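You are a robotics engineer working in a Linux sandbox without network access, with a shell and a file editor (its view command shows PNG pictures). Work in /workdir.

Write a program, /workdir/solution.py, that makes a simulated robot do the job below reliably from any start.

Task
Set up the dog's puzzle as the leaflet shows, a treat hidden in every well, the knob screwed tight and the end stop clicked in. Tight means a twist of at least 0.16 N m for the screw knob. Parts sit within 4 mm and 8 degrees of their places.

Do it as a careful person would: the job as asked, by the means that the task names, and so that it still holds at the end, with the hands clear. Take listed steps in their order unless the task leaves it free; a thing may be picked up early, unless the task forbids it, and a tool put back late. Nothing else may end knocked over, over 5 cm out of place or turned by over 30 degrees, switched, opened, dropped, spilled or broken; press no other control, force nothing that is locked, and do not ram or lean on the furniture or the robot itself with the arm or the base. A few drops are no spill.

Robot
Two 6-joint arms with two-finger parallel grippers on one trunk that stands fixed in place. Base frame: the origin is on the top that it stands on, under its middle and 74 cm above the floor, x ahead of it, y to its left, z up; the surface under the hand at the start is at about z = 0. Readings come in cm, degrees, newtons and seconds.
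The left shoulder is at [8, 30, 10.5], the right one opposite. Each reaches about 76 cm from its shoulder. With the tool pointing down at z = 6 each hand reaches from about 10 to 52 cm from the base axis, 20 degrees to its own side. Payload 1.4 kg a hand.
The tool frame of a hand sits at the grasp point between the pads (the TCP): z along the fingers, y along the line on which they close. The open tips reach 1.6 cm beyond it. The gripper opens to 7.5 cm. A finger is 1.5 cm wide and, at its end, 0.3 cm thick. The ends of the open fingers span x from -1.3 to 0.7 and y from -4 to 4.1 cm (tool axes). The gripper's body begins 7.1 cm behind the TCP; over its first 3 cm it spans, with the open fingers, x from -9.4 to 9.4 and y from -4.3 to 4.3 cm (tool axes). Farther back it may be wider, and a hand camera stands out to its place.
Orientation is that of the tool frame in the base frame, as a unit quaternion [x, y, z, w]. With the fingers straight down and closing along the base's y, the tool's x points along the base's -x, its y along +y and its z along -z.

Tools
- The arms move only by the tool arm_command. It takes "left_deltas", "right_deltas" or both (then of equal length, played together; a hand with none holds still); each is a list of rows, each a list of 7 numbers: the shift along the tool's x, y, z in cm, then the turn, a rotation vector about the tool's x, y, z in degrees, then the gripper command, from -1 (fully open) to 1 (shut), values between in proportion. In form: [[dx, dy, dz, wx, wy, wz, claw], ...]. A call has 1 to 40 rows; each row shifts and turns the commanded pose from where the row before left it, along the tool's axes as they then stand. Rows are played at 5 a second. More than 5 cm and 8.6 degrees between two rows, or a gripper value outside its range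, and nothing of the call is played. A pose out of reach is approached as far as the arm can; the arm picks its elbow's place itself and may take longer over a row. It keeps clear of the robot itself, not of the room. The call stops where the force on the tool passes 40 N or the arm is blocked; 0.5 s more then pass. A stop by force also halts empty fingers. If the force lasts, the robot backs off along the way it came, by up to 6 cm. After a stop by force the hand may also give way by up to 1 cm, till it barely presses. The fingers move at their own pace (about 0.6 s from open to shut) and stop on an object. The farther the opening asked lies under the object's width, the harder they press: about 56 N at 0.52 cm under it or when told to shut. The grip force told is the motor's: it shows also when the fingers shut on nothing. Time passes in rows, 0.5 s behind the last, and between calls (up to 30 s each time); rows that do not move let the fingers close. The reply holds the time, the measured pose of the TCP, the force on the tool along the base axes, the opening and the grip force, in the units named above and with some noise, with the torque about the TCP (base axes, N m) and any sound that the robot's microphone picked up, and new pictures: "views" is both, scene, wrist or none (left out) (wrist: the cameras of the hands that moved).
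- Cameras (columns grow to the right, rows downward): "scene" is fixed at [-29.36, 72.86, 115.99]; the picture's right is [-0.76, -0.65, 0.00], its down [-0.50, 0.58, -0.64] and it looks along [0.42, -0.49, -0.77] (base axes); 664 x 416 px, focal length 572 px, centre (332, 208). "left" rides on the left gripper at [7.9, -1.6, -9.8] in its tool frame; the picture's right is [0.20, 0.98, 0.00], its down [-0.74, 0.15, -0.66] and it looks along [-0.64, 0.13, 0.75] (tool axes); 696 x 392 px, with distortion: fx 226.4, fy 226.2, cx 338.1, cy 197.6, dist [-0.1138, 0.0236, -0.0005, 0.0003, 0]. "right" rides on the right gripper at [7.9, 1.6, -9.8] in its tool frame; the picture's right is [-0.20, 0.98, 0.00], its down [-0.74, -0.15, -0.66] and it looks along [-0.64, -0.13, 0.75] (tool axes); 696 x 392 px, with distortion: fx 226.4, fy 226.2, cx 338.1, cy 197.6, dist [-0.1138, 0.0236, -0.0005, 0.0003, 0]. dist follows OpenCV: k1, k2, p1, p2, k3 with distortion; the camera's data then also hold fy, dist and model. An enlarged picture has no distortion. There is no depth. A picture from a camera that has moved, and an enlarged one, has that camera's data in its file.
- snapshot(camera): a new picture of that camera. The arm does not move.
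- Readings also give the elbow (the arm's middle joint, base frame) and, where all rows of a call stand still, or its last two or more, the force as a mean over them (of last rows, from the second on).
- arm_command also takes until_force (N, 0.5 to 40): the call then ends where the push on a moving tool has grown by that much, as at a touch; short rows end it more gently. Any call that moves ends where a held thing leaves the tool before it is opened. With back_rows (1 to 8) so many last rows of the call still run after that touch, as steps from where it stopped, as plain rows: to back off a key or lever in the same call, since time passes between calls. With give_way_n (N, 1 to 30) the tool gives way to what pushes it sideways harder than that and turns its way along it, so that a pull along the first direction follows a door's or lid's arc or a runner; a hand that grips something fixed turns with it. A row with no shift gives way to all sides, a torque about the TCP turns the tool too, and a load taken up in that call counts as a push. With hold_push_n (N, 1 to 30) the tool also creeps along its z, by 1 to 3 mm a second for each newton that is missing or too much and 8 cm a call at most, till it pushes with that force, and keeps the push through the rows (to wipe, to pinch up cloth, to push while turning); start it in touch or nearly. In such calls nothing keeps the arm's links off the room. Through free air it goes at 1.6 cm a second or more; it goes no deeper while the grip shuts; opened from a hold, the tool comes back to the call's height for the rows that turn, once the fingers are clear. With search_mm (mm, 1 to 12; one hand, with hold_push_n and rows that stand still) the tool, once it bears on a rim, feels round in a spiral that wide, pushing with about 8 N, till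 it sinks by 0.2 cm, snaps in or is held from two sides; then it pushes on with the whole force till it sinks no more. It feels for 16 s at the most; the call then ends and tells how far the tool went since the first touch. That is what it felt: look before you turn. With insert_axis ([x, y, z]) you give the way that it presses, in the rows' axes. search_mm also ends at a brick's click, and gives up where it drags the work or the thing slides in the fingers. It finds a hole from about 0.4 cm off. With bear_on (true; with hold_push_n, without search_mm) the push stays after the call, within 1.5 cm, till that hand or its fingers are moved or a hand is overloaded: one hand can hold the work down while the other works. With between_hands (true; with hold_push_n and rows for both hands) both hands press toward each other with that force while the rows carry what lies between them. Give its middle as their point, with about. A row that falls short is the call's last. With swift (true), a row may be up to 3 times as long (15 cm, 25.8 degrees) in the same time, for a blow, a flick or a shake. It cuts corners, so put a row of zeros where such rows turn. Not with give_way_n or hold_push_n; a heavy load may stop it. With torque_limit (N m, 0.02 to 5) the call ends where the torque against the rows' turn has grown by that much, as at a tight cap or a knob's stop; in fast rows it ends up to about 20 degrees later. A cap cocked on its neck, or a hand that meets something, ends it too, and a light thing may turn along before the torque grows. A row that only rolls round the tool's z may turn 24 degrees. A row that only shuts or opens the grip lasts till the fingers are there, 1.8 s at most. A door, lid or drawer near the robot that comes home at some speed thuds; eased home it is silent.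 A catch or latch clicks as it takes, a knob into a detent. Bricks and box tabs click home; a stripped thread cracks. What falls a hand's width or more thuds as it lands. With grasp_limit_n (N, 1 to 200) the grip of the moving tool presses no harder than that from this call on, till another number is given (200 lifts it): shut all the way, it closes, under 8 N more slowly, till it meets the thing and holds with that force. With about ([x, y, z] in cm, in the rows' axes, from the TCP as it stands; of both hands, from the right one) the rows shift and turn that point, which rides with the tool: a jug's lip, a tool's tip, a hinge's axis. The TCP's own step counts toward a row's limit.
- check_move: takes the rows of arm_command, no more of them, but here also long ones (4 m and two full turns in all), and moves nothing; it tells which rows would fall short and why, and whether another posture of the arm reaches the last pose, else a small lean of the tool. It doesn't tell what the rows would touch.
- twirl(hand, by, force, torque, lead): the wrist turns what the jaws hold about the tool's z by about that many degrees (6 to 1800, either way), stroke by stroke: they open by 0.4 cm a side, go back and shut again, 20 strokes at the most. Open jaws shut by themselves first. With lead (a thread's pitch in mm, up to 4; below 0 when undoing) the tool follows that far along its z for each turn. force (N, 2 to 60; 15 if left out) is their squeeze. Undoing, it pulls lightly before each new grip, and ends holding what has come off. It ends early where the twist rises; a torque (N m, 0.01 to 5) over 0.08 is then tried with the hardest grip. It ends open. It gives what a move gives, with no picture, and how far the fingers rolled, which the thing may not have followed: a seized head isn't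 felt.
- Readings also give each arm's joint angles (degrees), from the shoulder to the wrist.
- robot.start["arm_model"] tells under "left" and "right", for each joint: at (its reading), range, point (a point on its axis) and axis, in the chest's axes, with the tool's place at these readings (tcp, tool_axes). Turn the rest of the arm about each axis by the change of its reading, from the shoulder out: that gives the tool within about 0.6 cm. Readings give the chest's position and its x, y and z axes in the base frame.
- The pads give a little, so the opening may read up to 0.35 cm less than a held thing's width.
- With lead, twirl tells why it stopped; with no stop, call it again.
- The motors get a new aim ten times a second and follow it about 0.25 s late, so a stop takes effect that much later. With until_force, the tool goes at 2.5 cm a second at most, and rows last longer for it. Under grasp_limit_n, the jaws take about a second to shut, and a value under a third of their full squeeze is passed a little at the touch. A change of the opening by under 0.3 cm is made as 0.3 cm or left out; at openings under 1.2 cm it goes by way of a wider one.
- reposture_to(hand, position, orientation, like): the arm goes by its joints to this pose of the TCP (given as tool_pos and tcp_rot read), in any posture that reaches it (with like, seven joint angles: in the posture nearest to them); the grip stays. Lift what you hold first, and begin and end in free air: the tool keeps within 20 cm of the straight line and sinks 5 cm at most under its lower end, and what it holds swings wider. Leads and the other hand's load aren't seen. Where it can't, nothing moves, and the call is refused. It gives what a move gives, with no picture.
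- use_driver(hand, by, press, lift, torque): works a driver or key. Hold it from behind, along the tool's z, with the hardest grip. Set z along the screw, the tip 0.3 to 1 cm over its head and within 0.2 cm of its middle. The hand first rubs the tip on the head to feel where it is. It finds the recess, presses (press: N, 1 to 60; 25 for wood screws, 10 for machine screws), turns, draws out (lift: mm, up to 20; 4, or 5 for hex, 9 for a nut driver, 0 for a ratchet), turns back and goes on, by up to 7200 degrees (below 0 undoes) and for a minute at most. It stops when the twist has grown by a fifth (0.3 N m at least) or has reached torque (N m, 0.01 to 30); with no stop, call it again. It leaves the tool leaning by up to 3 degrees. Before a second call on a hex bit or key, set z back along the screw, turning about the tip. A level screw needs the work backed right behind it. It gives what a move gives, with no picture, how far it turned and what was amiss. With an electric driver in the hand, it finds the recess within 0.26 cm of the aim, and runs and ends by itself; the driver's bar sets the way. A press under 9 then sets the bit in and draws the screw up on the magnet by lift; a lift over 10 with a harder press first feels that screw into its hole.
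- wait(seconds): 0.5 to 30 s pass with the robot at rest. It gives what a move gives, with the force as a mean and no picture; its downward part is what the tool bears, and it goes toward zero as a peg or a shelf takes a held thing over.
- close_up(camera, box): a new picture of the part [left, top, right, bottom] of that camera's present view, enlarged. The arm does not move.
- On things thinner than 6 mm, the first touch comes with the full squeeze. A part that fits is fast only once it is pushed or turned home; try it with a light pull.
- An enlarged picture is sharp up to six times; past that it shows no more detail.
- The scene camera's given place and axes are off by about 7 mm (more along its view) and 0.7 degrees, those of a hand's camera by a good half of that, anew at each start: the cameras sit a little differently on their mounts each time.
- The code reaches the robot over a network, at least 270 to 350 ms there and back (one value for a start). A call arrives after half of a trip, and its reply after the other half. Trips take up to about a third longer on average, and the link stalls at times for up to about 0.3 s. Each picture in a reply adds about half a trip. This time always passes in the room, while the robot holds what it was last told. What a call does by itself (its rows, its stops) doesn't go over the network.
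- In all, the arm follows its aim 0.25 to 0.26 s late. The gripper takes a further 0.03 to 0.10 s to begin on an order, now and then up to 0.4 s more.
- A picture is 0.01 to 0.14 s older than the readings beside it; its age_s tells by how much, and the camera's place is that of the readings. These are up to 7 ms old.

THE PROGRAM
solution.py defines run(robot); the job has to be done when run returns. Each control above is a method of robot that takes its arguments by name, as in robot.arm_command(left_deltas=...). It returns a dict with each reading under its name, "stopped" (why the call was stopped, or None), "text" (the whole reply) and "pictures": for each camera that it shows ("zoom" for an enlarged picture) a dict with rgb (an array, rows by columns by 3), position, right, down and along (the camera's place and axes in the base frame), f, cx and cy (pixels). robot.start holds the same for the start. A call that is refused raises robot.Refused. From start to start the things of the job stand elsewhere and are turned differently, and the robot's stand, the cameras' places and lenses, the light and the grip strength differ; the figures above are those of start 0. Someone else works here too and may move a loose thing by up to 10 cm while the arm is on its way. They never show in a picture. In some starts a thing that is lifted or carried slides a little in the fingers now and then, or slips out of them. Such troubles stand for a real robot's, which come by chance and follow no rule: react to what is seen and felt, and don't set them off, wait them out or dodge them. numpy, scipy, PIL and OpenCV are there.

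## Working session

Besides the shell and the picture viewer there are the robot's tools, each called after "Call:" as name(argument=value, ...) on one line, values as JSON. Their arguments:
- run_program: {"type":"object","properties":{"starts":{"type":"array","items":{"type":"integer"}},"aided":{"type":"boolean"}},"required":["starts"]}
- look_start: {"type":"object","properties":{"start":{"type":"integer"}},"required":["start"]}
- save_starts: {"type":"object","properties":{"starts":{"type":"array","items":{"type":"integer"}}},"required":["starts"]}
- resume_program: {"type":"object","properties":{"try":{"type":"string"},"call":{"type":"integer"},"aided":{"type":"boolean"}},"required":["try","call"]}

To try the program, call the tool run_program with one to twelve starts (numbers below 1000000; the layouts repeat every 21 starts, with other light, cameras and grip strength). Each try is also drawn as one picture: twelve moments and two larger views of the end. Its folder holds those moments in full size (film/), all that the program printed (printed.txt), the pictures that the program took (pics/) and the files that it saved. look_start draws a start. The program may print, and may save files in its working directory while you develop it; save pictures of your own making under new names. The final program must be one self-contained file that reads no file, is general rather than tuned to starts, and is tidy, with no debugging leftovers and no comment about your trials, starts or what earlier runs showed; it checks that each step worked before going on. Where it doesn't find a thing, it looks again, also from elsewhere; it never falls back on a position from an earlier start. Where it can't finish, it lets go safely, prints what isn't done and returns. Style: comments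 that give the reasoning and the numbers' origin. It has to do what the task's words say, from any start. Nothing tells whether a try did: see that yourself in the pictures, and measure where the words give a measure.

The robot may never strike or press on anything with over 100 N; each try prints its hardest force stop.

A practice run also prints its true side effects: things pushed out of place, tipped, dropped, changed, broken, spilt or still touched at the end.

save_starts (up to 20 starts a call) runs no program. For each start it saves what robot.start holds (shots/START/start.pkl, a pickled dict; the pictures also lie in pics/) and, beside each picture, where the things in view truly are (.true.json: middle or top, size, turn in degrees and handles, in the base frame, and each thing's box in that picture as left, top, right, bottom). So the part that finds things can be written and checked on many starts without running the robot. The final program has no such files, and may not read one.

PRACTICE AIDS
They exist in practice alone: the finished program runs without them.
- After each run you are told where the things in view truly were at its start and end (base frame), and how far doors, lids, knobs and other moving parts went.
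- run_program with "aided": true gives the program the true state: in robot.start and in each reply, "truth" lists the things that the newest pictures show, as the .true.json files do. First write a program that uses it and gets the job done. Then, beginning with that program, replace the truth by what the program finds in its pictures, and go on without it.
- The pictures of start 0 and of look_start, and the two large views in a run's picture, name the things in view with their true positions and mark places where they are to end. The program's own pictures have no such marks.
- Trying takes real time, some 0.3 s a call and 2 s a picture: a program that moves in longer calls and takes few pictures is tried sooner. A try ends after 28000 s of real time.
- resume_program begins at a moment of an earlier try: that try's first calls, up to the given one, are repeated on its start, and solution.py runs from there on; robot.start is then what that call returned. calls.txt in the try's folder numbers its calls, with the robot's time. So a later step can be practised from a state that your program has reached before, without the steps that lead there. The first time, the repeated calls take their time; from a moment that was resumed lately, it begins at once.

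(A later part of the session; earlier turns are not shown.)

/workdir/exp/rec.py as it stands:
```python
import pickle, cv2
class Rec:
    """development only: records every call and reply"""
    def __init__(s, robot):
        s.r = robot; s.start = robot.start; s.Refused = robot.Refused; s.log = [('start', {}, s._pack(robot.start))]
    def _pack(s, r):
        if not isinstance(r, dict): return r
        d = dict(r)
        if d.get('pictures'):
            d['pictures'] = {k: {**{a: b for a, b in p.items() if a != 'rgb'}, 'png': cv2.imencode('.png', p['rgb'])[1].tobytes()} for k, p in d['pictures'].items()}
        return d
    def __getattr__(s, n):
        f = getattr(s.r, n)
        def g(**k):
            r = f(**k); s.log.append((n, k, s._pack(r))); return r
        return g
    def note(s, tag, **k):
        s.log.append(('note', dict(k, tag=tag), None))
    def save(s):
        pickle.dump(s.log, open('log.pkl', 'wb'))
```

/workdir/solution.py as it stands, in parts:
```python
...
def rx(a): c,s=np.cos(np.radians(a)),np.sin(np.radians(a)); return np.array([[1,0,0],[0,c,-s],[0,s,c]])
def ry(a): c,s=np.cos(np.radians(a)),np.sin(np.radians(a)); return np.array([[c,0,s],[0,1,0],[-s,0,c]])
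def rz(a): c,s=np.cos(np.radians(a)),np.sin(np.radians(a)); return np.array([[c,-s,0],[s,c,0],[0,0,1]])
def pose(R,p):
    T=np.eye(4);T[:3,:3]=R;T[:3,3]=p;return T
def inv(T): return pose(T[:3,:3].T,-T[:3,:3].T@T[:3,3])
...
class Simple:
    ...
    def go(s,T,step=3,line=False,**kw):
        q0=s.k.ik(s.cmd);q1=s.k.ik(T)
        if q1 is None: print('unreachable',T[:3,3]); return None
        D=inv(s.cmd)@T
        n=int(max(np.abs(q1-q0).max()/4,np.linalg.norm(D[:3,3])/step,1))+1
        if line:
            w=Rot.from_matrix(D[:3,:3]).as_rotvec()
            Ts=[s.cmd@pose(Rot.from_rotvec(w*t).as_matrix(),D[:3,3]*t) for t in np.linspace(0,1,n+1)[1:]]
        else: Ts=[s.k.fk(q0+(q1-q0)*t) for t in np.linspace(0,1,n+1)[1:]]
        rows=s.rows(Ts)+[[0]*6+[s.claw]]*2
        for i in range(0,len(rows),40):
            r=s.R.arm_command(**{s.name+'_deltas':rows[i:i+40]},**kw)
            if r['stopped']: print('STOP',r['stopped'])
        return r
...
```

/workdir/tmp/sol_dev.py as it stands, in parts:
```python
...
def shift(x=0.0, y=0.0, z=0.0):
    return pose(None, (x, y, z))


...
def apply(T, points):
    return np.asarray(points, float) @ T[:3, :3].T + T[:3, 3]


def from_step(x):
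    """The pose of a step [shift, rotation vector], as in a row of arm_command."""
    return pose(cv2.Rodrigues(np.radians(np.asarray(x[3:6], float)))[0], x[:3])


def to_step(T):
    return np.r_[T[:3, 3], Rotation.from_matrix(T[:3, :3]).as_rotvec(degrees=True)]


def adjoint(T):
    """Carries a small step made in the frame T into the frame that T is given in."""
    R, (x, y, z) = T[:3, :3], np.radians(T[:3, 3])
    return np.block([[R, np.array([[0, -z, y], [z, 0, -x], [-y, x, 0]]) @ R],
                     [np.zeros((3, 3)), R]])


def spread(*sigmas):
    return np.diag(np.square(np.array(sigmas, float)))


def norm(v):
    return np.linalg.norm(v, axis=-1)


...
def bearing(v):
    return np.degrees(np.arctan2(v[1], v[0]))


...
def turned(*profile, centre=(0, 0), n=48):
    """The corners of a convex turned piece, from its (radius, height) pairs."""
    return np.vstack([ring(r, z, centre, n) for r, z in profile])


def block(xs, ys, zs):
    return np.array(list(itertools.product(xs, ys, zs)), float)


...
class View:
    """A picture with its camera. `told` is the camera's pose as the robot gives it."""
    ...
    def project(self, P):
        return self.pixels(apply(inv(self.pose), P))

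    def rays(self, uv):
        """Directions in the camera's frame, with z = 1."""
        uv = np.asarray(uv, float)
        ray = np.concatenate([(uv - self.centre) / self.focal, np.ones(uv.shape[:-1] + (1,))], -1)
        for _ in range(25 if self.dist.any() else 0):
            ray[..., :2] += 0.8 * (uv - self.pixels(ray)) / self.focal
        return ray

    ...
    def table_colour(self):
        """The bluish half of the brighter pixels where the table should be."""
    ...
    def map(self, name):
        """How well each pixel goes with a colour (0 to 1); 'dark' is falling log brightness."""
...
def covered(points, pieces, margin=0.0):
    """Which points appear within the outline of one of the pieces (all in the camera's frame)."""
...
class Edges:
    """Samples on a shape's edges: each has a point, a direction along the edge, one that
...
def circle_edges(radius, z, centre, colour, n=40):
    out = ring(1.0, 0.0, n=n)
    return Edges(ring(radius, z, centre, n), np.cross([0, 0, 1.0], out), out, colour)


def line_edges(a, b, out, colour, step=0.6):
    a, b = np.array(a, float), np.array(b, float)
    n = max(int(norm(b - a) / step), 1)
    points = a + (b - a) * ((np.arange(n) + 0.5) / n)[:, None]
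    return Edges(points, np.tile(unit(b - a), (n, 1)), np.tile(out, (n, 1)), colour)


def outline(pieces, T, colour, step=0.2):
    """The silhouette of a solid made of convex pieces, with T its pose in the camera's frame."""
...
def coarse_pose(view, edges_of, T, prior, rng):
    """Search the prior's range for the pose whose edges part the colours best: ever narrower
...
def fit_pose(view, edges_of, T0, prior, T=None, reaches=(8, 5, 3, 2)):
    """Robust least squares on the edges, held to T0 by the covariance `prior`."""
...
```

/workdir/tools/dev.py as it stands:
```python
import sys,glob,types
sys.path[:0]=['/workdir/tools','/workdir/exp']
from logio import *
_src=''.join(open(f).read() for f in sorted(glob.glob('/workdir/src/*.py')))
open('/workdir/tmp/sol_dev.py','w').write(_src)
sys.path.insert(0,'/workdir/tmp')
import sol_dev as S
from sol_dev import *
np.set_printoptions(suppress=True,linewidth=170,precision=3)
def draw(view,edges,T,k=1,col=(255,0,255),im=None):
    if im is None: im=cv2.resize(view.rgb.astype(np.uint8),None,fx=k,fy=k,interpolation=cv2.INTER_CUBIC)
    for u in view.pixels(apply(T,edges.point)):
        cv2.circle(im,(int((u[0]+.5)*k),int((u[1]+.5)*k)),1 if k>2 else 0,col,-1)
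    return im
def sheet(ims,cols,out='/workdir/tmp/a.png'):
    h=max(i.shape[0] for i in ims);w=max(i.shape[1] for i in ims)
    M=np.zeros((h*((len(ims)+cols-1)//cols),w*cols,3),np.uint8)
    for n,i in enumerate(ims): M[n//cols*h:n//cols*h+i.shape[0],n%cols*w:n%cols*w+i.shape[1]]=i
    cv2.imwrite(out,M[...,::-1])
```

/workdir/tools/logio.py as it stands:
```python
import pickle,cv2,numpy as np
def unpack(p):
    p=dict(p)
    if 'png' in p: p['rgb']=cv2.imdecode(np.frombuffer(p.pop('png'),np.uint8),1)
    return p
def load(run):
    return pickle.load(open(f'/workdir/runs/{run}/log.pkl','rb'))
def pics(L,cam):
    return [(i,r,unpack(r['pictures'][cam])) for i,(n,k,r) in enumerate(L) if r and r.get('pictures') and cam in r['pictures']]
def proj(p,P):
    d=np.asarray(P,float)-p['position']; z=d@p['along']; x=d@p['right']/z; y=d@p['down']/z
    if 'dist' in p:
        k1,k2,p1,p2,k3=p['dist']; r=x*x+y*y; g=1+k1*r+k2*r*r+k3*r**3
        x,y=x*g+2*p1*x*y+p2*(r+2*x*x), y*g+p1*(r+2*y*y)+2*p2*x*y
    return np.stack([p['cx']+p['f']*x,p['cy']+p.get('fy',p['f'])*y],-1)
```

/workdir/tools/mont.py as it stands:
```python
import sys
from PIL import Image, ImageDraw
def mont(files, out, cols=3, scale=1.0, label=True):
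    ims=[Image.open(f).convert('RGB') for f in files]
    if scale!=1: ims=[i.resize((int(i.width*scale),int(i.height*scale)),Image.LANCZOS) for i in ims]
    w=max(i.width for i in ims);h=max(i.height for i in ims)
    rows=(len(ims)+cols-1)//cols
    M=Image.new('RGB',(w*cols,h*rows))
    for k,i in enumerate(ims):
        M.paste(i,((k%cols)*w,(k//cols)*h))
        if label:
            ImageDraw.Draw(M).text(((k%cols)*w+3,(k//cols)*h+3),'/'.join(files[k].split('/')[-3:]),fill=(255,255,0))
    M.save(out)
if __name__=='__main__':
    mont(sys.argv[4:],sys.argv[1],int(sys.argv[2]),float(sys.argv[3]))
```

```bash
cd /workdir
cat > src/b_parts.py <<'EOF'

# ---------------------------------------------------------------------------
# The puzzle's measures, taken from pictures and checked against its 38 x 20 outline.
# The board's frame lies on the table under its middle, x toward the channel's open end.
# ---------------------------------------------------------------------------

TOP = 3.2
POST = np.array([-9.8, 0.0])
WELL_RADIUS = 2.07
DISC_WELLS = [POST + 4.7 * rz(a)[:2, 0] for a in (90, 210, 330)]
RING_WELLS = {c: np.array([3.0 + 6.3 * i, 5.2]) for i, c in enumerate(('red', 'green', 'yellow'))}
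SLIDE_WELLS = [np.array([4.0, -4.7]), np.array([9.45, -4.7])]
STOP_HOLE = np.array([14.25, -4.7])
PEG_HOLE = POST + 5.5 * rz(30)[:2, 0]
RAILS = [block((.2, 19), (-8.1, -7.3), (TOP, 3.9)), block((.2, 19), (-2.1, -1.3), (TOP, 3.9)),
         block((.2, 12.2), (-8.1, -6.6), (3.9, 4.3)), block((.2, 12.2), (-2.8, -1.3), (3.9, 4.3)),
         block((.2, 1.2), (-8.1, -1.3), (TOP, 4.3)), turned((.6, TOP), (.6, 7.9), centre=POST, n=12)]

EOF
cat > src/d_arm.py <<'EOF'

# ---------------------------------------------------------------------------
# The arms: their kinematics, where they truly are, and how to move them.
# ---------------------------------------------------------------------------

class Linkage:
    """Closed-form kinematics from robot.start['arm_model']. The joints are, alike for both arms:
    swing about z, shoulder, elbow and wrist pitch, wrist yaw, and roll."""

    def __init__(self, start, name):
        model = start['arm_model'][name]
        self.sign = -1 if name == 'left' else 1
        points = np.array(model['point']) + start['chest position']
        q = self.from_readings(model['at'])
        self.base = np.r_[points[0, :2], points[1, 2]]
        local = (points - self.base) @ rz(q[0])
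        self.stem = local[1, 0]
        self.upper, self.fore = norm(local[3] - local[1]), norm(local[4] - local[3])
        self.bend = bearing((local[4] - local[3])[::-2]) - q[1] - q[2]
        self.wrist = (local[5] - local[4]) @ ry(q[1:4].sum())[:, 2]
        self.tip = np.zeros(3)
        self.tip = apply(inv(self.tool(q)), np.array(model['tcp']) + start['chest position'])
        ends = np.array([self.from_readings(end) for end in np.array(model['range']).T])
        self.low, self.high = ends.min(0), ends.max(0)

    def from_readings(self, j):
        return np.array([self.sign * j[0], j[1], j[3], j[4], self.sign * (j[5] - 90), self.sign * j[6]])

    def chain(self, q):
        """The joints' places and axes, and the tool's pose."""
        R = rz(q[0])
        shoulder = self.base + R[:, 0] * self.stem
        elbow = shoulder + R @ ry(q[1])[:, 2] * self.upper
        wrist = elbow + R @ ry(q[1] + q[2] + self.bend)[:, 2] * self.fore
        pitched = R @ ry(q[1] + q[2] + q[3])
        hub = wrist + pitched[:, 2] * self.wrist
        hand = pitched @ rx(q[4]) @ rz(q[5])
        return (np.array([self.base, shoulder, elbow, wrist, hub, hub]),
                np.array([R[:, 2], R[:, 1], R[:, 1], R[:, 1], pitched[:, 0], hand[:, 2]]),
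                pose(hand, hub + hand @ self.tip))

    def tool(self, q):
        return self.chain(q)[2]

    def joints(self, T):
        """The elbow-up posture for a tool pose, whatever the joints' limits; None if too far."""
        hub = T[:3, 3] - T[:3, :3] @ self.tip - self.base
        swing = bearing(hub)
        R = rz(swing).T @ T[:3, :3]
        pitch = np.degrees(np.arctan2(R[0, 2], R[2, 2])) % 360
        v = rz(swing).T @ hub - ry(pitch)[:, 2] * self.wrist - [self.stem, 0, 0]
        c = (v @ v - self.upper ** 2 - self.fore ** 2) / (2 * self.upper * self.fore)
        if abs(c) > 1:
            return None
        fold = np.arccos(c)
        shoulder = bearing(v[::-2]) - bearing([self.upper + self.fore * c, self.fore * np.sin(fold)])
        elbow = np.degrees(fold) - self.bend
        return np.array([swing, shoulder, elbow, pitch - shoulder - elbow,
                         np.degrees(np.arcsin(-R[1, 2])), bearing(R[1, 1::-1])])

    def weight_torques(self, q):
        """N m about each joint, from rough masses (kg) of the links and the hand."""
        places, axes, T = self.chain(q)
        centres = np.array([places[1:3].mean(0), places[2:4].mean(0), places[3:5].mean(0),
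                            apply(T, [-3.5, 0, -10])])
        masses = np.array([1.5, 1.0, 0.5, 1.0]) * (np.arange(4) >= np.array([0, 0, 1, 2, 3, 3])[:, None])
        lever = masses @ centres - masses.sum(1)[:, None] * places
        return 0.098 * (lever[:, 0] * axes[:, 1] - lever[:, 1] * axes[:, 0])


class Calibration:
    """A Kalman filter over the board's place and each arm's reading errors.

    An arm's true pose is its read one with: an offset at each joint, flex under the arm's weight,
    backlash against the last motion, a base that stands a little off, and a local rest that fades
    as the arm moves on. The camera's mount error comes on top. Every view of the board measures
    their sum, and every view of the fingers the mount."""

    OFFSET, FLEX, LASH, BASE, LOCAL, MOUNT = (slice(6 * i, 6 * i + 6) for i in range(6))
    MEAN = np.array([[0, .4, 0, 0, 0, 0], [0, .04, .07, .5, .6, .6], [-.15, -.04, 0, -.02, -.02, -.05],
                     [0] * 6, [0] * 6, [0] * 6]).ravel()
    SIGMA = np.array([[.6, .7, .7, 2, 2, 2], [1e-3, .03, .05, .3, .5, .6], [.04] * 6,
                      [.7, .7, .4, .6, .9, .3], [.03, .03, .03, .07, .07, .07], [.35] * 3 + [.4] * 3]).ravel()

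    def __init__(self):
        self.x = np.r_[np.zeros(3), self.MEAN, self.MEAN]
        self.P = spread(1, 1, 1, *self.SIGMA, *self.SIGMA)

    @staticmethod
    def span(arm):
        first = 3 if arm.name == 'left' else 39
        return slice(first, first + 36)

    @property
    def board(self):
        return pose(rz(self.x[2]), [*self.x[:2], 0])

    def reset_board(self, x, y, yaw, sigma):
        self.x[:3] = x, y, yaw
        self.P[:3] = self.P[:, :3] = 0
        self.P[:3, :3] = spread(sigma, sigma, 1.5 * sigma)

    def fade(self, arm, travel):
        k = np.arange(len(self.x))[self.span(arm)][self.LOCAL]
        keep = np.exp(-travel / 25)
        self.x[k] *= keep
        self.P[k] *= keep
        self.P[:, k] *= keep
        self.P[k, k] += (1 - keep ** 2) * self.SIGMA[self.LOCAL] ** 2

    def chain(self, arm, q, sense):
        x, link = self.x[self.span(arm)], arm.link
        places, axes, T = link.chain(q + x[self.OFFSET] + x[self.FLEX] * link.weight_torques(q)
                                     + x[self.LASH] * sense)
        stand = shift(*link.base) @ from_step(x[self.BASE]) @ shift(*-link.base)
        return apply(stand, places), axes @ stand[:3, :3].T, stand @ T @ from_step(x[self.LOCAL])

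    def mount(self, arm):
        return arm.mount @ from_step(self.x[self.span(arm)][self.MOUNT])

    def camera(self, arm, q, sense):
        """The camera's true pose, and its step (in its own frame) for a step of each unknown."""
        places, axes, T = self.chain(arm, q, sense)
        C = T @ self.mount(arm)
        back = adjoint(inv(C))
        turns = back @ np.r_[np.radians(np.cross(places, axes)).T, axes.T]
        H = np.zeros((6, len(self.x)))
        H[:, self.span(arm)] = np.c_[turns, turns * arm.link.weight_torques(q), turns * sense,
                                     back @ adjoint(shift(*arm.link.base)), back @ adjoint(T), np.eye(6)]
        return C, H

    def board_seen(self, arm, q, sense):
        """The board's pose in the camera's frame, and its steps likewise."""
        C, H = self.camera(arm, q, sense)
        H = -adjoint(inv(self.board) @ C) @ H
        H[:2, :2], H[5, 2] = rz(-self.x[2])[:2, :2], 1
        return inv(C) @ self.board, H

    def update(self, predict, fit):
        """Take in a fit of what `predict` gives; iterated, as the first errors are degrees."""
        x0 = self.x.copy()
        for _ in range(3):
            T, H = predict()
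            gain = self.P @ H.T @ np.linalg.solve(np.eye(6) + fit.information @ H @ self.P @ H.T,
                                                  fit.information)
            self.x = x0 + gain @ (to_step(inv(T) @ fit.T) + H @ (self.x - x0))
        self.P = self.P - gain @ H @ self.P
        self.P = (self.P + self.P.T) / 2


def upright(position, yaw, lean=0.0, toward=None):
    """A tool pose with the fingers down and the camera looking toward the bearing `yaw`;
    `lean` tips the fingers toward the bearing `toward`."""
    toward = yaw if toward is None else toward
    return pose(rz(toward) @ ry(-lean) @ rz(yaw - toward) @ ry(180), position)


class Arm:
    """One arm. `q` is its posture as read and `aim` the posture that it is commanded to."""

    OPEN = 7.5
    # Friction leaves each joint short of its command by about this much (degrees).
    FRICTION = np.array([0.3, 0.6, 0.5, 0.45, 0.25, 0.45])

    def __init__(self, robot, name, calibration):
        self.robot, self.name, self.calibration = robot, name, calibration
        self.link = Linkage(robot.start, name)
        self.q = self.link.joints(self.read_pose(robot.start))
        self.aim, self.doubt = self.q.copy(), 0.5
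        self.sense = np.zeros(6)
        self.claw, self.gap = -1.0, self.OPEN
        self.held = None
        self.reply = robot.start
        self.white = None
        self.mounts = []
        self.take(robot.start)

    def read_pose(self, reply):
        return pose(Rotation.from_quat(reply[self.name + '_tcp_rot']).as_matrix(), reply[self.name + '_tool_pos'])

    def take(self, reply):
        """Note a reply's readings."""
        read = self.read_pose(reply)
        q = self.link.joints(read)
        if q is None:
            q = self.link.from_readings(reply[self.name + '_joint angles'])
        moved = q - self.q
        # The gears' play is taken up within about 0.3 degrees.
        self.sense = np.clip(self.sense + np.sign(moved) * np.maximum(np.abs(moved) - 0.05, 0) / 0.15, -1, 1)
        self.calibration.fade(self, np.abs(moved).max())
        self.q, self.reply, self.gap = q, reply, reply[self.name + '_finger_gap']
        if self.name in (reply.get('pictures') or {}) and len(self.mounts) < 12:
            self.mounts.append(inv(read) @ View(reply['pictures'][self.name]).told)
            self.mount = self.mounts[0] @ from_step(np.mean([to_step(inv(self.mounts[0]) @ M)
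                                                             for M in self.mounts], 0))
        return moved

    def tool(self, q=None):
        """Where the tool truly is, now or at the readings q."""
        return self.calibration.chain(self, self.q if q is None else q, self.sense)[2]

    def solve(self, T, margin=2.0):
        """The readings at which the tool truly has the pose T; None beyond the joints' limits."""
        want = q = self.link.joints(T)
        for _ in range(2):
            if q is None or (q < self.link.low - 6).any() or (q > self.link.high + 6).any():
                return None
            got = self.link.joints(self.tool(q))
            q = None if got is None else q + want - got
        if q is None or (q < self.link.low + margin).any() or (q > self.link.high - margin).any():
            return None
        return q

    def command(self, rows, **options):
        reply = self.robot.arm_command(**{self.name + '_deltas': rows}, **options)
        return reply, self.take(reply)

    def still(self, count=1):
        return [[0.0] * 6 + [self.claw]] * count

    def lose_aim(self):
        """After a stop or a call that steers itself, the command is known only from the readings."""
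        self.aim, self.doubt = self.q + self.FRICTION * self.sense * 0.5, 1.0

    def follow(self, postures, rest=1, free=True, **options):
        """One row for each posture. Each joint is led by its friction, so that it arrives.
        Returns why the arm stopped, or None."""
        rows, aim, last = [], self.aim, self.q
        for q in postures:
            step = q - last
            led = q + self.FRICTION * np.sign(step)
            # A joint that need not move keeps its command, or it would be dragged off.
            led = np.where(np.abs(step) > 0.04, led, aim + step)
            led = np.clip(led, self.link.low + 0.3, self.link.high - 0.3)
            delta = to_step(inv(self.link.tool(aim)) @ self.link.tool(led))
            parts = int(max(norm(delta[:3]) / 4.7, norm(delta[3:]) / 8.2)) + 1
            for k in range(parts):
                a, b = (self.link.tool(aim + (led - aim) * j / parts) for j in (k, k + 1))
                rows.append([*map(float, to_step(inv(a) @ b)), self.claw])
            aim, last = led, q
        rows += self.still(rest)
        views = options.pop('views', None)
        before = self.q
        for first in range(0, len(rows), 40):
            extra = {'views': views} if views and first + 40 >= len(rows) else {}
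            reply, _ = self.command(rows[first:first + 40], **options, **extra)
            if reply['stopped']:
                self.lose_aim()
                return reply['stopped']
        self.aim = aim
        if len(postures) > 1:
            ending = postures[-1] - postures[max(len(postures) - 3, 0)]
            self.sense = np.where(np.abs(ending) > 0.5, np.sign(ending), self.sense)
        if free:
            # Where a joint was driven, it rests one friction short of the true command.
            driven = np.abs(aim - last) > 0.9 * self.FRICTION
            driven &= np.abs(last - before) > 0.04
            self.aim = aim + driven * self.doubt * (self.q - last)
            self.doubt = max(0.6 * self.doubt, 0.6)
        return None

    def line(self, T, step=2.0, start=None):
        """Postures along the straight way to the true pose T; None if it leaves the arm's reach."""
        start = self.tool(start)
        delta = to_step(inv(start) @ T)
        n = int(max(norm(delta[:3]) / step, norm(delta[3:]) / 5)) + 1
        postures = [self.solve(start @ from_step(delta * (k + 1) / n), 0.8) for k in range(n)]
        return None if any(q is None for q in postures) else postures

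    def grip(self, gap, force=None, rows=2):
        self.claw = float(np.clip(1 - 2 * gap / self.OPEN, -1, 1))
        self.command(self.still(rows), **({'grasp_limit_n': force} if force else {}))

    def view(self, picture=None):
        """A picture of the hand's camera, with the camera's true pose."""
        picture = picture or self.robot.snapshot(camera=self.name)['pictures'][self.name]
        view = View(picture, self.white)
        view.arm, view.sense = self, self.sense
        view.q = self.link.joints(view.told @ inv(self.mount))
        view.pose = self.calibration.camera(self, view.q, view.sense)[0]
        return view

EOF
cat > tools/build.sh <<'EOF'
#!/bin/bash
# build.sh [experiment file]: concatenates the sources (and recorder + experiment) into solution.py
cd /workdir
if [ -z "$1" ]; then cat src/*.py > solution.py; else cat src/*.py exp/rec.py "$@" > solution.py; fi
python3 -m py_compile solution.py
EOF
chmod +x tools/build.sh
cat > exp/e3.py <<'EOF'
def board_all():
    E=Edges()
    for w in DISC_WELLS+SLIDE_WELLS: E=E+circle_edges(WELL_RADIUS,TOP,w,'dark')
    for c,w in RING_WELLS.items(): E=E+circle_edges(2.92,TOP,w,c)
    E=E+circle_edges(.76,TOP,STOP_HOLE,'dark',20)+circle_edges(.53,TOP,PEG_HOLE,'dark',20)
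    for s in (-1,1): E=E+line_edges((-19,10*s,TOP),(19,10*s,TOP),(0,s,0),'wood')+line_edges((19*s,-10,TOP),(19*s,10,TOP),(s,0,0),'wood')
    return E
E0=board_all()
def edges_of(T):
    k=~covered(apply(T,E0.point),[apply(T,o) for o in RAILS],0.008)
    return E0[k&~((E0.colour=='wood')&(((inv(T)[:3,3]-E0.point)*E0.out).sum(1)>-0.5))]
rng=np.random.default_rng(0)
LOG=open('dbg.txt','w')
def log(*a): print(*a,file=LOG,flush=True)
def see(arm):
    v=arm.view(); cal=arm.calibration
    poly=np.array([[273,150],[140,262],[200,392],[460,392],[510,320],[403,170],[380,295],[255,315]],float)
    if arm.name=='right': poly[:,0]=684-poly[:,0]
    ray=v.rays(poly)*10; v.gripper=[ray[[0,1,2,7]],ray[[2,3,4,6,7]],ray[[4,5,6]]]
    pred=lambda:cal.board_seen(arm,v.q,v.sense)
    T0,H=pred(); prior=H@cal.P@H.T*2
    f=fit_pose(v,edges_of,T0,prior,coarse_pose(v,edges_of,T0,prior,rng))
    if f.count>60 and f.share>.7: cal.update(pred,f)
    log(arm.name,'see',f.count,round(f.share,2),to_step(inv(arm.mount@T0)@arm.mount@f.T)[3:].round(2),(apply(arm.mount@f.T@inv(arm.mount@T0),[0,0,3])-[0,0,3]).round(2))
    return v
def go(arm,T):
    q=arm.solve(T)
    if q is None: log('unreachable',T[:3,3]); return False
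    n=int(np.abs(q-arm.q).max()/4)+2
    s=arm.follow([arm.q+(q-arm.q)*(1-np.cos(np.pi*(k+1)/n))/2 for k in range(n)],rest=2)
    log(arm.name,'go',s,(arm.q-q).round(2),(arm.tool()[:3,3]-T[:3,3]).round(2))
    return True
def calibrate(R,arm,b,count=8):
    arm.white=View(R.start['pictures'][arm.name]).table_colour()
    go(arm,upright(arm.link.base+[26,0,5],0)); n=0
    while n<count:
        p=np.array([b[0]+rng.uniform(-8,8),b[1]+rng.uniform(-18,18),rng.uniform(13,20)])
        az=bearing(p-arm.link.base); T=upright(p,az+rng.uniform(-90,90)*(n%2),rng.uniform(-25,10)*(n%3>0),az)
        if arm.solve(T,4) is None or norm((p-arm.link.base)[:2])<24 or p[1]*arm.link.sign>8: continue
        go(arm,T); see(arm); n+=1
def park(arm):
    go(arm,upright(arm.link.base+[24,0,5],0)); s=-arm.link.sign
    go(arm,upright(arm.link.base+[10,s*20,4],s*63))
def zoom(R,arm,P,size,tag):
    v=arm.view(); uv=v.project(np.array([P]))[0]; h=max(size*226/norm(P-v.pose[:3,3])/2,30)
    box=[int(max(uv[0]-h*1.4,0)),int(max(uv[1]-h,0)),int(min(uv[0]+h*1.4,695)),int(min(uv[1]+h,391))]
    if box[2]-box[0]<20 or box[3]-box[1]<20: return
    R.note(tag,pose=v.pose,mount=arm.calibration.mount(arm),board=arm.calibration.board,white=arm.white,tools={a.name:a.tool() for a in ARMS},gaps={a.name:a.gap for a in ARMS})
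    R.close_up(camera=arm.name,box=box)
def setup(robot):
    global ARMS
    R=Rec(robot); cal=Calibration()
    b=[t for t in robot.start['truth'] if 'board' in t['name']][0]
    cal.reset_board(*b['centre'][:2],b['yaw'],.2)
    ARMS=L,Rr=Arm(R,'left',cal),Arm(R,'right',cal)
    for arm in ARMS:
        calibrate(R,arm,b['centre']); park(arm)
    log(cal.x[:3].round(2),cal.x[3:].reshape(-1,6).round(2))
    return R,cal,L,Rr
EOF
cat > exp/e3run.py <<'EOF'
def run(robot):
    R,cal,L,Rr=setup(robot)
    try:
        for arm in ARMS:
            # fine positioning test
            p=arm.link.base+[22,arm.link.sign*14,0]; T=upright(p,arm.link.sign*60)
            go(arm,shift(0,0,4)@T)
            for k in range(6):
                T2=shift(*rng.uniform(-1,1,2),0)@T; go(arm,shift(0,0,3)@T2); arm.follow(arm.line(T2,1.0),rest=0); out=[(arm.tool()[:3,3]-T2[:3,3]).round(2)]
                for i in range(3):
                    arm.follow([arm.solve(T2)],rest=0); out.append((arm.tool()[:3,3]-T2[:3,3]).round(2))
                T3=shift(0,0,-.4)@T2; arm.follow(arm.line(T3,.2),rest=0); out.append((arm.tool()[:3,3]-T3[:3,3]).round(2))
                log('fine',*out)
            go(arm,upright(arm.link.base+[24,0,4],0))
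            for gap in (7.5,5,2.5,0):
                arm.grip(gap,rows=4); zoom(R,arm,apply(arm.tool(),[0,0,-1]),12,'fingers')
            arm.grip(7.5); park(arm)
        # the left gripper as the right camera sees it
        go(Rr,upright([22,-22,14],60))
        for yaw in (-135,-90,-45,0,40):
            for lean in (0,):
                go(L,upright([26,8,15],yaw)); 
                for p,y,l in (([20,-10,11],70,15),([32,-10,13],110,10)):
                    if go(Rr,upright(p,y,l,bearing(np.array(p)-Rr.link.base))): zoom(R,Rr,apply(L.tool(),[-2,0,-7]),24,'gripper')
                R.note('scene',tool=L.tool())
                v=View(robot.start['pictures']['scene']); u=v.project(apply(L.tool(),[[-2,0,-9]]))[0].astype(int)
                R.close_up(camera='scene',box=[int(u[0]-90),int(u[1]-70),int(u[0]+90),int(u[1]+70)])
    finally: R.save()
EOF
tools/build.sh exp/e3.py exp/e3run.py
```

```text
(no output)
```

Call:
run_program(starts=[13], aided=true)

```text
start 13: the program ran to its end; ended at 306 s after 186 calls; force stops 0; side effects: none; picture: runs/006_start13/film.png
truly, at the start (base frame, cm): dog puzzle board middle [23.0, -1.6, 3.9], turned -84.0 degrees; bone shaped treat middle [15.4, -34.2, 1.1], turned 7.0 degrees; bone shaped treat middle [16.1, -39.0, 1.1], turned 13.0 degrees; bone shaped treat middle [16.9, -43.8, 1.1], turned 5.0 degrees; bone shaped treat middle [17.7, -48.7, 1.1], turned 1.0 degrees; bone shaped treat middle [20.7, -33.3, 1.1], turned 17.0 degrees; bone shaped treat middle [21.5, -38.2, 1.1], turned 10.0 degrees; bone shaped treat middle [22.2, -43.0, 1.1], turned 12.0 degrees; bone shaped treat middle [23.0, -47.8, 1.1], turned 10.0 degrees; red stopper middle [41.5, -20.8, 2.0], turned -9.0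 degrees; yellow stopper middle [40.0, -13.5, 2.0], turned -97.0 degrees; blue slide middle [42.4, 30.0, 1.6], turned -93.0 degrees; orange slide middle [42.1, 20.1, 1.6], turned -10.0 degrees; spacer ring middle [44.3, -6.2, 2.3], turned -85.0 degrees; puzzle disc middle [23.6, 34.8, 1.4], turned 173.0 degrees; locking peg middle [54.6, 24.5, 2.3], turned -124.0 degrees
truly, at the end (base frame, cm): dog puzzle board middle [23.0, -1.6, 3.9], turned -84.0 degrees; bone shaped treat middle [15.4, -34.2, 1.1], turned 7.0 degrees; bone shaped treat middle [16.1, -39.0, 1.1], turned 13.0 degrees; bone shaped treat middle [16.9, -43.8, 1.1], turned 5.0 degrees; bone shaped treat middle [17.7, -48.7, 1.1], turned 1.0 degrees; bone shaped treat middle [20.7, -33.3, 1.1], turned 17.0 degrees; bone shaped treat middle [21.5, -38.2, 1.1], turned 10.0 degrees; bone shaped treat middle [22.2, -43.0, 1.1], turned 12.0 degrees; bone shaped treat middle [23.0, -47.8, 1.1], turned 10.0 degrees; red stopper middle [41.5, -20.8, 2.0], turned -9.0 degrees; green stopper middle [39.5, -40.6, 2.0], turned 111.0 degrees; yellow stopper middle [40.0, -13.5, 2.0], turned -97.0 degrees; blue slide middle [42.4, 30.0, 1.6], turned -93.0 degrees; orange slide middle [42.1, 20.1, 1.6], turned -10.0 degrees; spacer ring middle [44.3, -6.2, 2.3], turned -85.0 degrees; puzzle disc middle [23.6, 34.8, 1.4], turned 173.0 degrees
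```

```bash
cd /workdir; grep -v " go " runs/006_start13/dbg.txt | cut -c1-150; grep " go " runs/006_start13/dbg.txt | sed -n '3,14p'; python3 tools/mont.py tmp/a.png 4 0.72 $(ls runs/006_start13/pics/*zoom.png | sed -n '1,4p;9,20p')
```

```text
left see 343 0.96 [-1.71  0.95 -1.61] [0.31 0.45 0.51]
left see 283 0.93 [ 0.41 -0.04  0.14] [-0.26 -0.31 -0.28]
left see 336 0.92 [-0.2  -0.1  -0.07] [ 0.01 -0.05  0.05]
left see 304 0.88 [-0.13  0.01 -0.05] [ 0.07  0.   -0.03]
left see 376 0.97 [-0.05 -0.08 -0.03] [-0.01  0.02  0.02]
left see 313 0.98 [-0.01  0.01 -0.03] [ 0.02  0.02 -0.  ]
left see 365 0.92 [-0.02  0.   -0.04] [-0.   -0.05 -0.02]
left see 351 0.93 [-0.15  0.07 -0.02] [-0.01  0.08  0.02]
right see 397 0.98 [-0.82  2.64  1.01] [ 0.06  0.64 -0.08]
right see 368 0.99 [ 0.04  0.49 -0.15] [-0.4  -0.13 -0.16]
right see 258 0.98 [-0.22  0.32 -0.01] [-0.14  0.01  0.03]
right see 346 0.99 [ 0.01 -0.02 -0.05] [-0.01 -0.03  0.02]
right see 356 0.99 [ 0.02 -0.04 -0.04] [-0.04 -0.04  0.02]
right see 379 0.93 [-0.06 -0.05 -0.03] [ 0.01  0.02 -0.04]
right see 355 0.92 [-0.   -0.06  0.01] [ 0.02 -0.03  0.01]
right see 388 0.97 [0.01 0.02 0.01] [-0.03  0.01 -0.  ]
[ 22.99  -1.62 -84.23] [[ 0.23  0.47 -0.37 -1.22  0.66 -1.03]
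 [ 0.    0.04  0.06  0.59  0.58  0.61]
 [-0.14 -0.03 -0.01 -0.03 -0.03 -0.05]
 [-0.66 -0.05  0.03  0.41 -1.24  0.06]
 [ 0.   -0.   -0.    0.   -0.   -0.  ]
 [ 0.18  0.31  0.03  0.35  0.24  0.06]
 [ 0.21  0.5   0.21  1.54  1.6   1.27]
 [ 0.    0.05  0.08  0.73  0.62  0.6 ]
 [-0.18 -0.04 -0.01 -0.03 -0.03 -0.04]
 [ 0.84  0.24 -0.39 -0.02 -1.21  0.04]
 [ 0.    0.   -0.   -0.   -0.   -0.  ]
 [ 0.16  0.01  0.02  0.07 -0.03 -0.01]]
fine [ 0.11 -0.15  0.09] [-0.09 -0.    0.  ] [-0.07  0.03  0.02] [-0.01 -0.01 -0.05] [ 0.05 -0.03  0.1 ]
fine [0.06 0.05 0.12] [0.02 0.07 0.01] [-0.07  0.02  0.01] [ 0.12 -0.1  -0.04] [-0.06 -0.03 -0.29]
fine [ 0.05 -0.05  0.05] [ 0.06 -0.02  0.06] [ 0.06 -0.03  0.03] [-0.1   0.13  0.01] [ 0.13 -0.06 -0.01]
fine [-0.   -0.05  0.1 ] [ 0.04 -0.02 -0.08] [ 0.03  0.   -0.14] [-0.02  0.15 -0.04] [ 0.17 -0.05  0.18]
fine [0.07 0.08 0.06] [ 0.05  0.03 -0.  ] [-0.09  0.11 -0.  ] [ 0.1  -0.   -0.05] [ 0.07  0.03 -0.  ]
fine [-0.01  0.   -0.06] [-0.03 -0.01 -0.08] [-0.02  0.04  0.12] [0.11 0.01 0.06] [-0.02  0.06 -0.06]
fine [-0.13 -0.   -0.  ] [ 0.04  0.02 -0.09] [-0.12 -0.09 -0.03] [ 0.14  0.09 -0.04] [ 0.01 -0.08  0.06]
fine [-0.03 -0.08  0.06] [-0.04 -0.03 -0.03] [-0.01  0.07  0.02] [ 0.02  0.1  -0.11] [0.02 0.02 0.09]
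fine [-0.02 -0.1  -0.09] [-0.02 -0.03 -0.03] [ 0.17  0.14 -0.01] [-0.1  -0.08  0.05] [0.04 0.02 0.04]
fine [-0.04  0.03 -0.07] [-0.13 -0.06 -0.05] [0.1  0.05 0.04] [0.   0.   0.08] [-0.04 -0.06 -0.03]
fine [0.13 0.05 0.06] [-0.14 -0.08  0.02] [ 0.17  0.09 -0.01] [-0.07  0.01  0.09] [-0.02  0.05  0.01]
fine [0.02 0.   0.  ] [-0.04 -0.09  0.03] [ 0.06  0.07 -0.05] [ 0.    0.01 -0.09] [ 0.01 -0.    0.02]
left go None [ 0.16  0.48 -0.82  0.12 -0.07 -0.04] [ 0.23 -0.2   0.13]
left go None [ 0.24  0.35 -0.14 -0.13 -0.04  0.16] [ 0.09 -0.11 -0.12]
left go None [-0.11  0.02  0.25 -0.08 -0.23  0.15] [ 0.06  0.14 -0.08]
left go None [-0.1  -0.34 -0.22 -0.09  0.17 -0.12] [-0.03 -0.11  0.24]
left go None [ 0.34  0.21 -0.12  0.06 -0.1   0.21] [ 0.08 -0.01 -0.03]
left go None [ 0.02 -0.35  0.66 -0.07 -0.28 -0.24] [-0.16  0.21 -0.06]
left go None [ 0.05 -0.12  0.   -0.18  0.12  0.09] [0.1  0.03 0.04]
left go None [-0.41  0.09 -0.07  0.16 -0.76 -0.44] [-0.02 -0.1   0.01]
left go None [ 0.09 -0.17  0.38 -0.24 -0.32 -0.32] [-0.13 -0.01 -0.1 ]
right go None [ 0.05 -0.04  0.28 -0.1  -0.46  0.17] [-0.06  0.09 -0.07]
right go None [-0.08  0.3   0.17  0.22  0.11  0.47] [-0.07 -0.1  -0.17]
right go None [ 0.02 -0.55  0.25 -0.25  0.01 -0.26] [-0.01 -0.03  0.07]
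```

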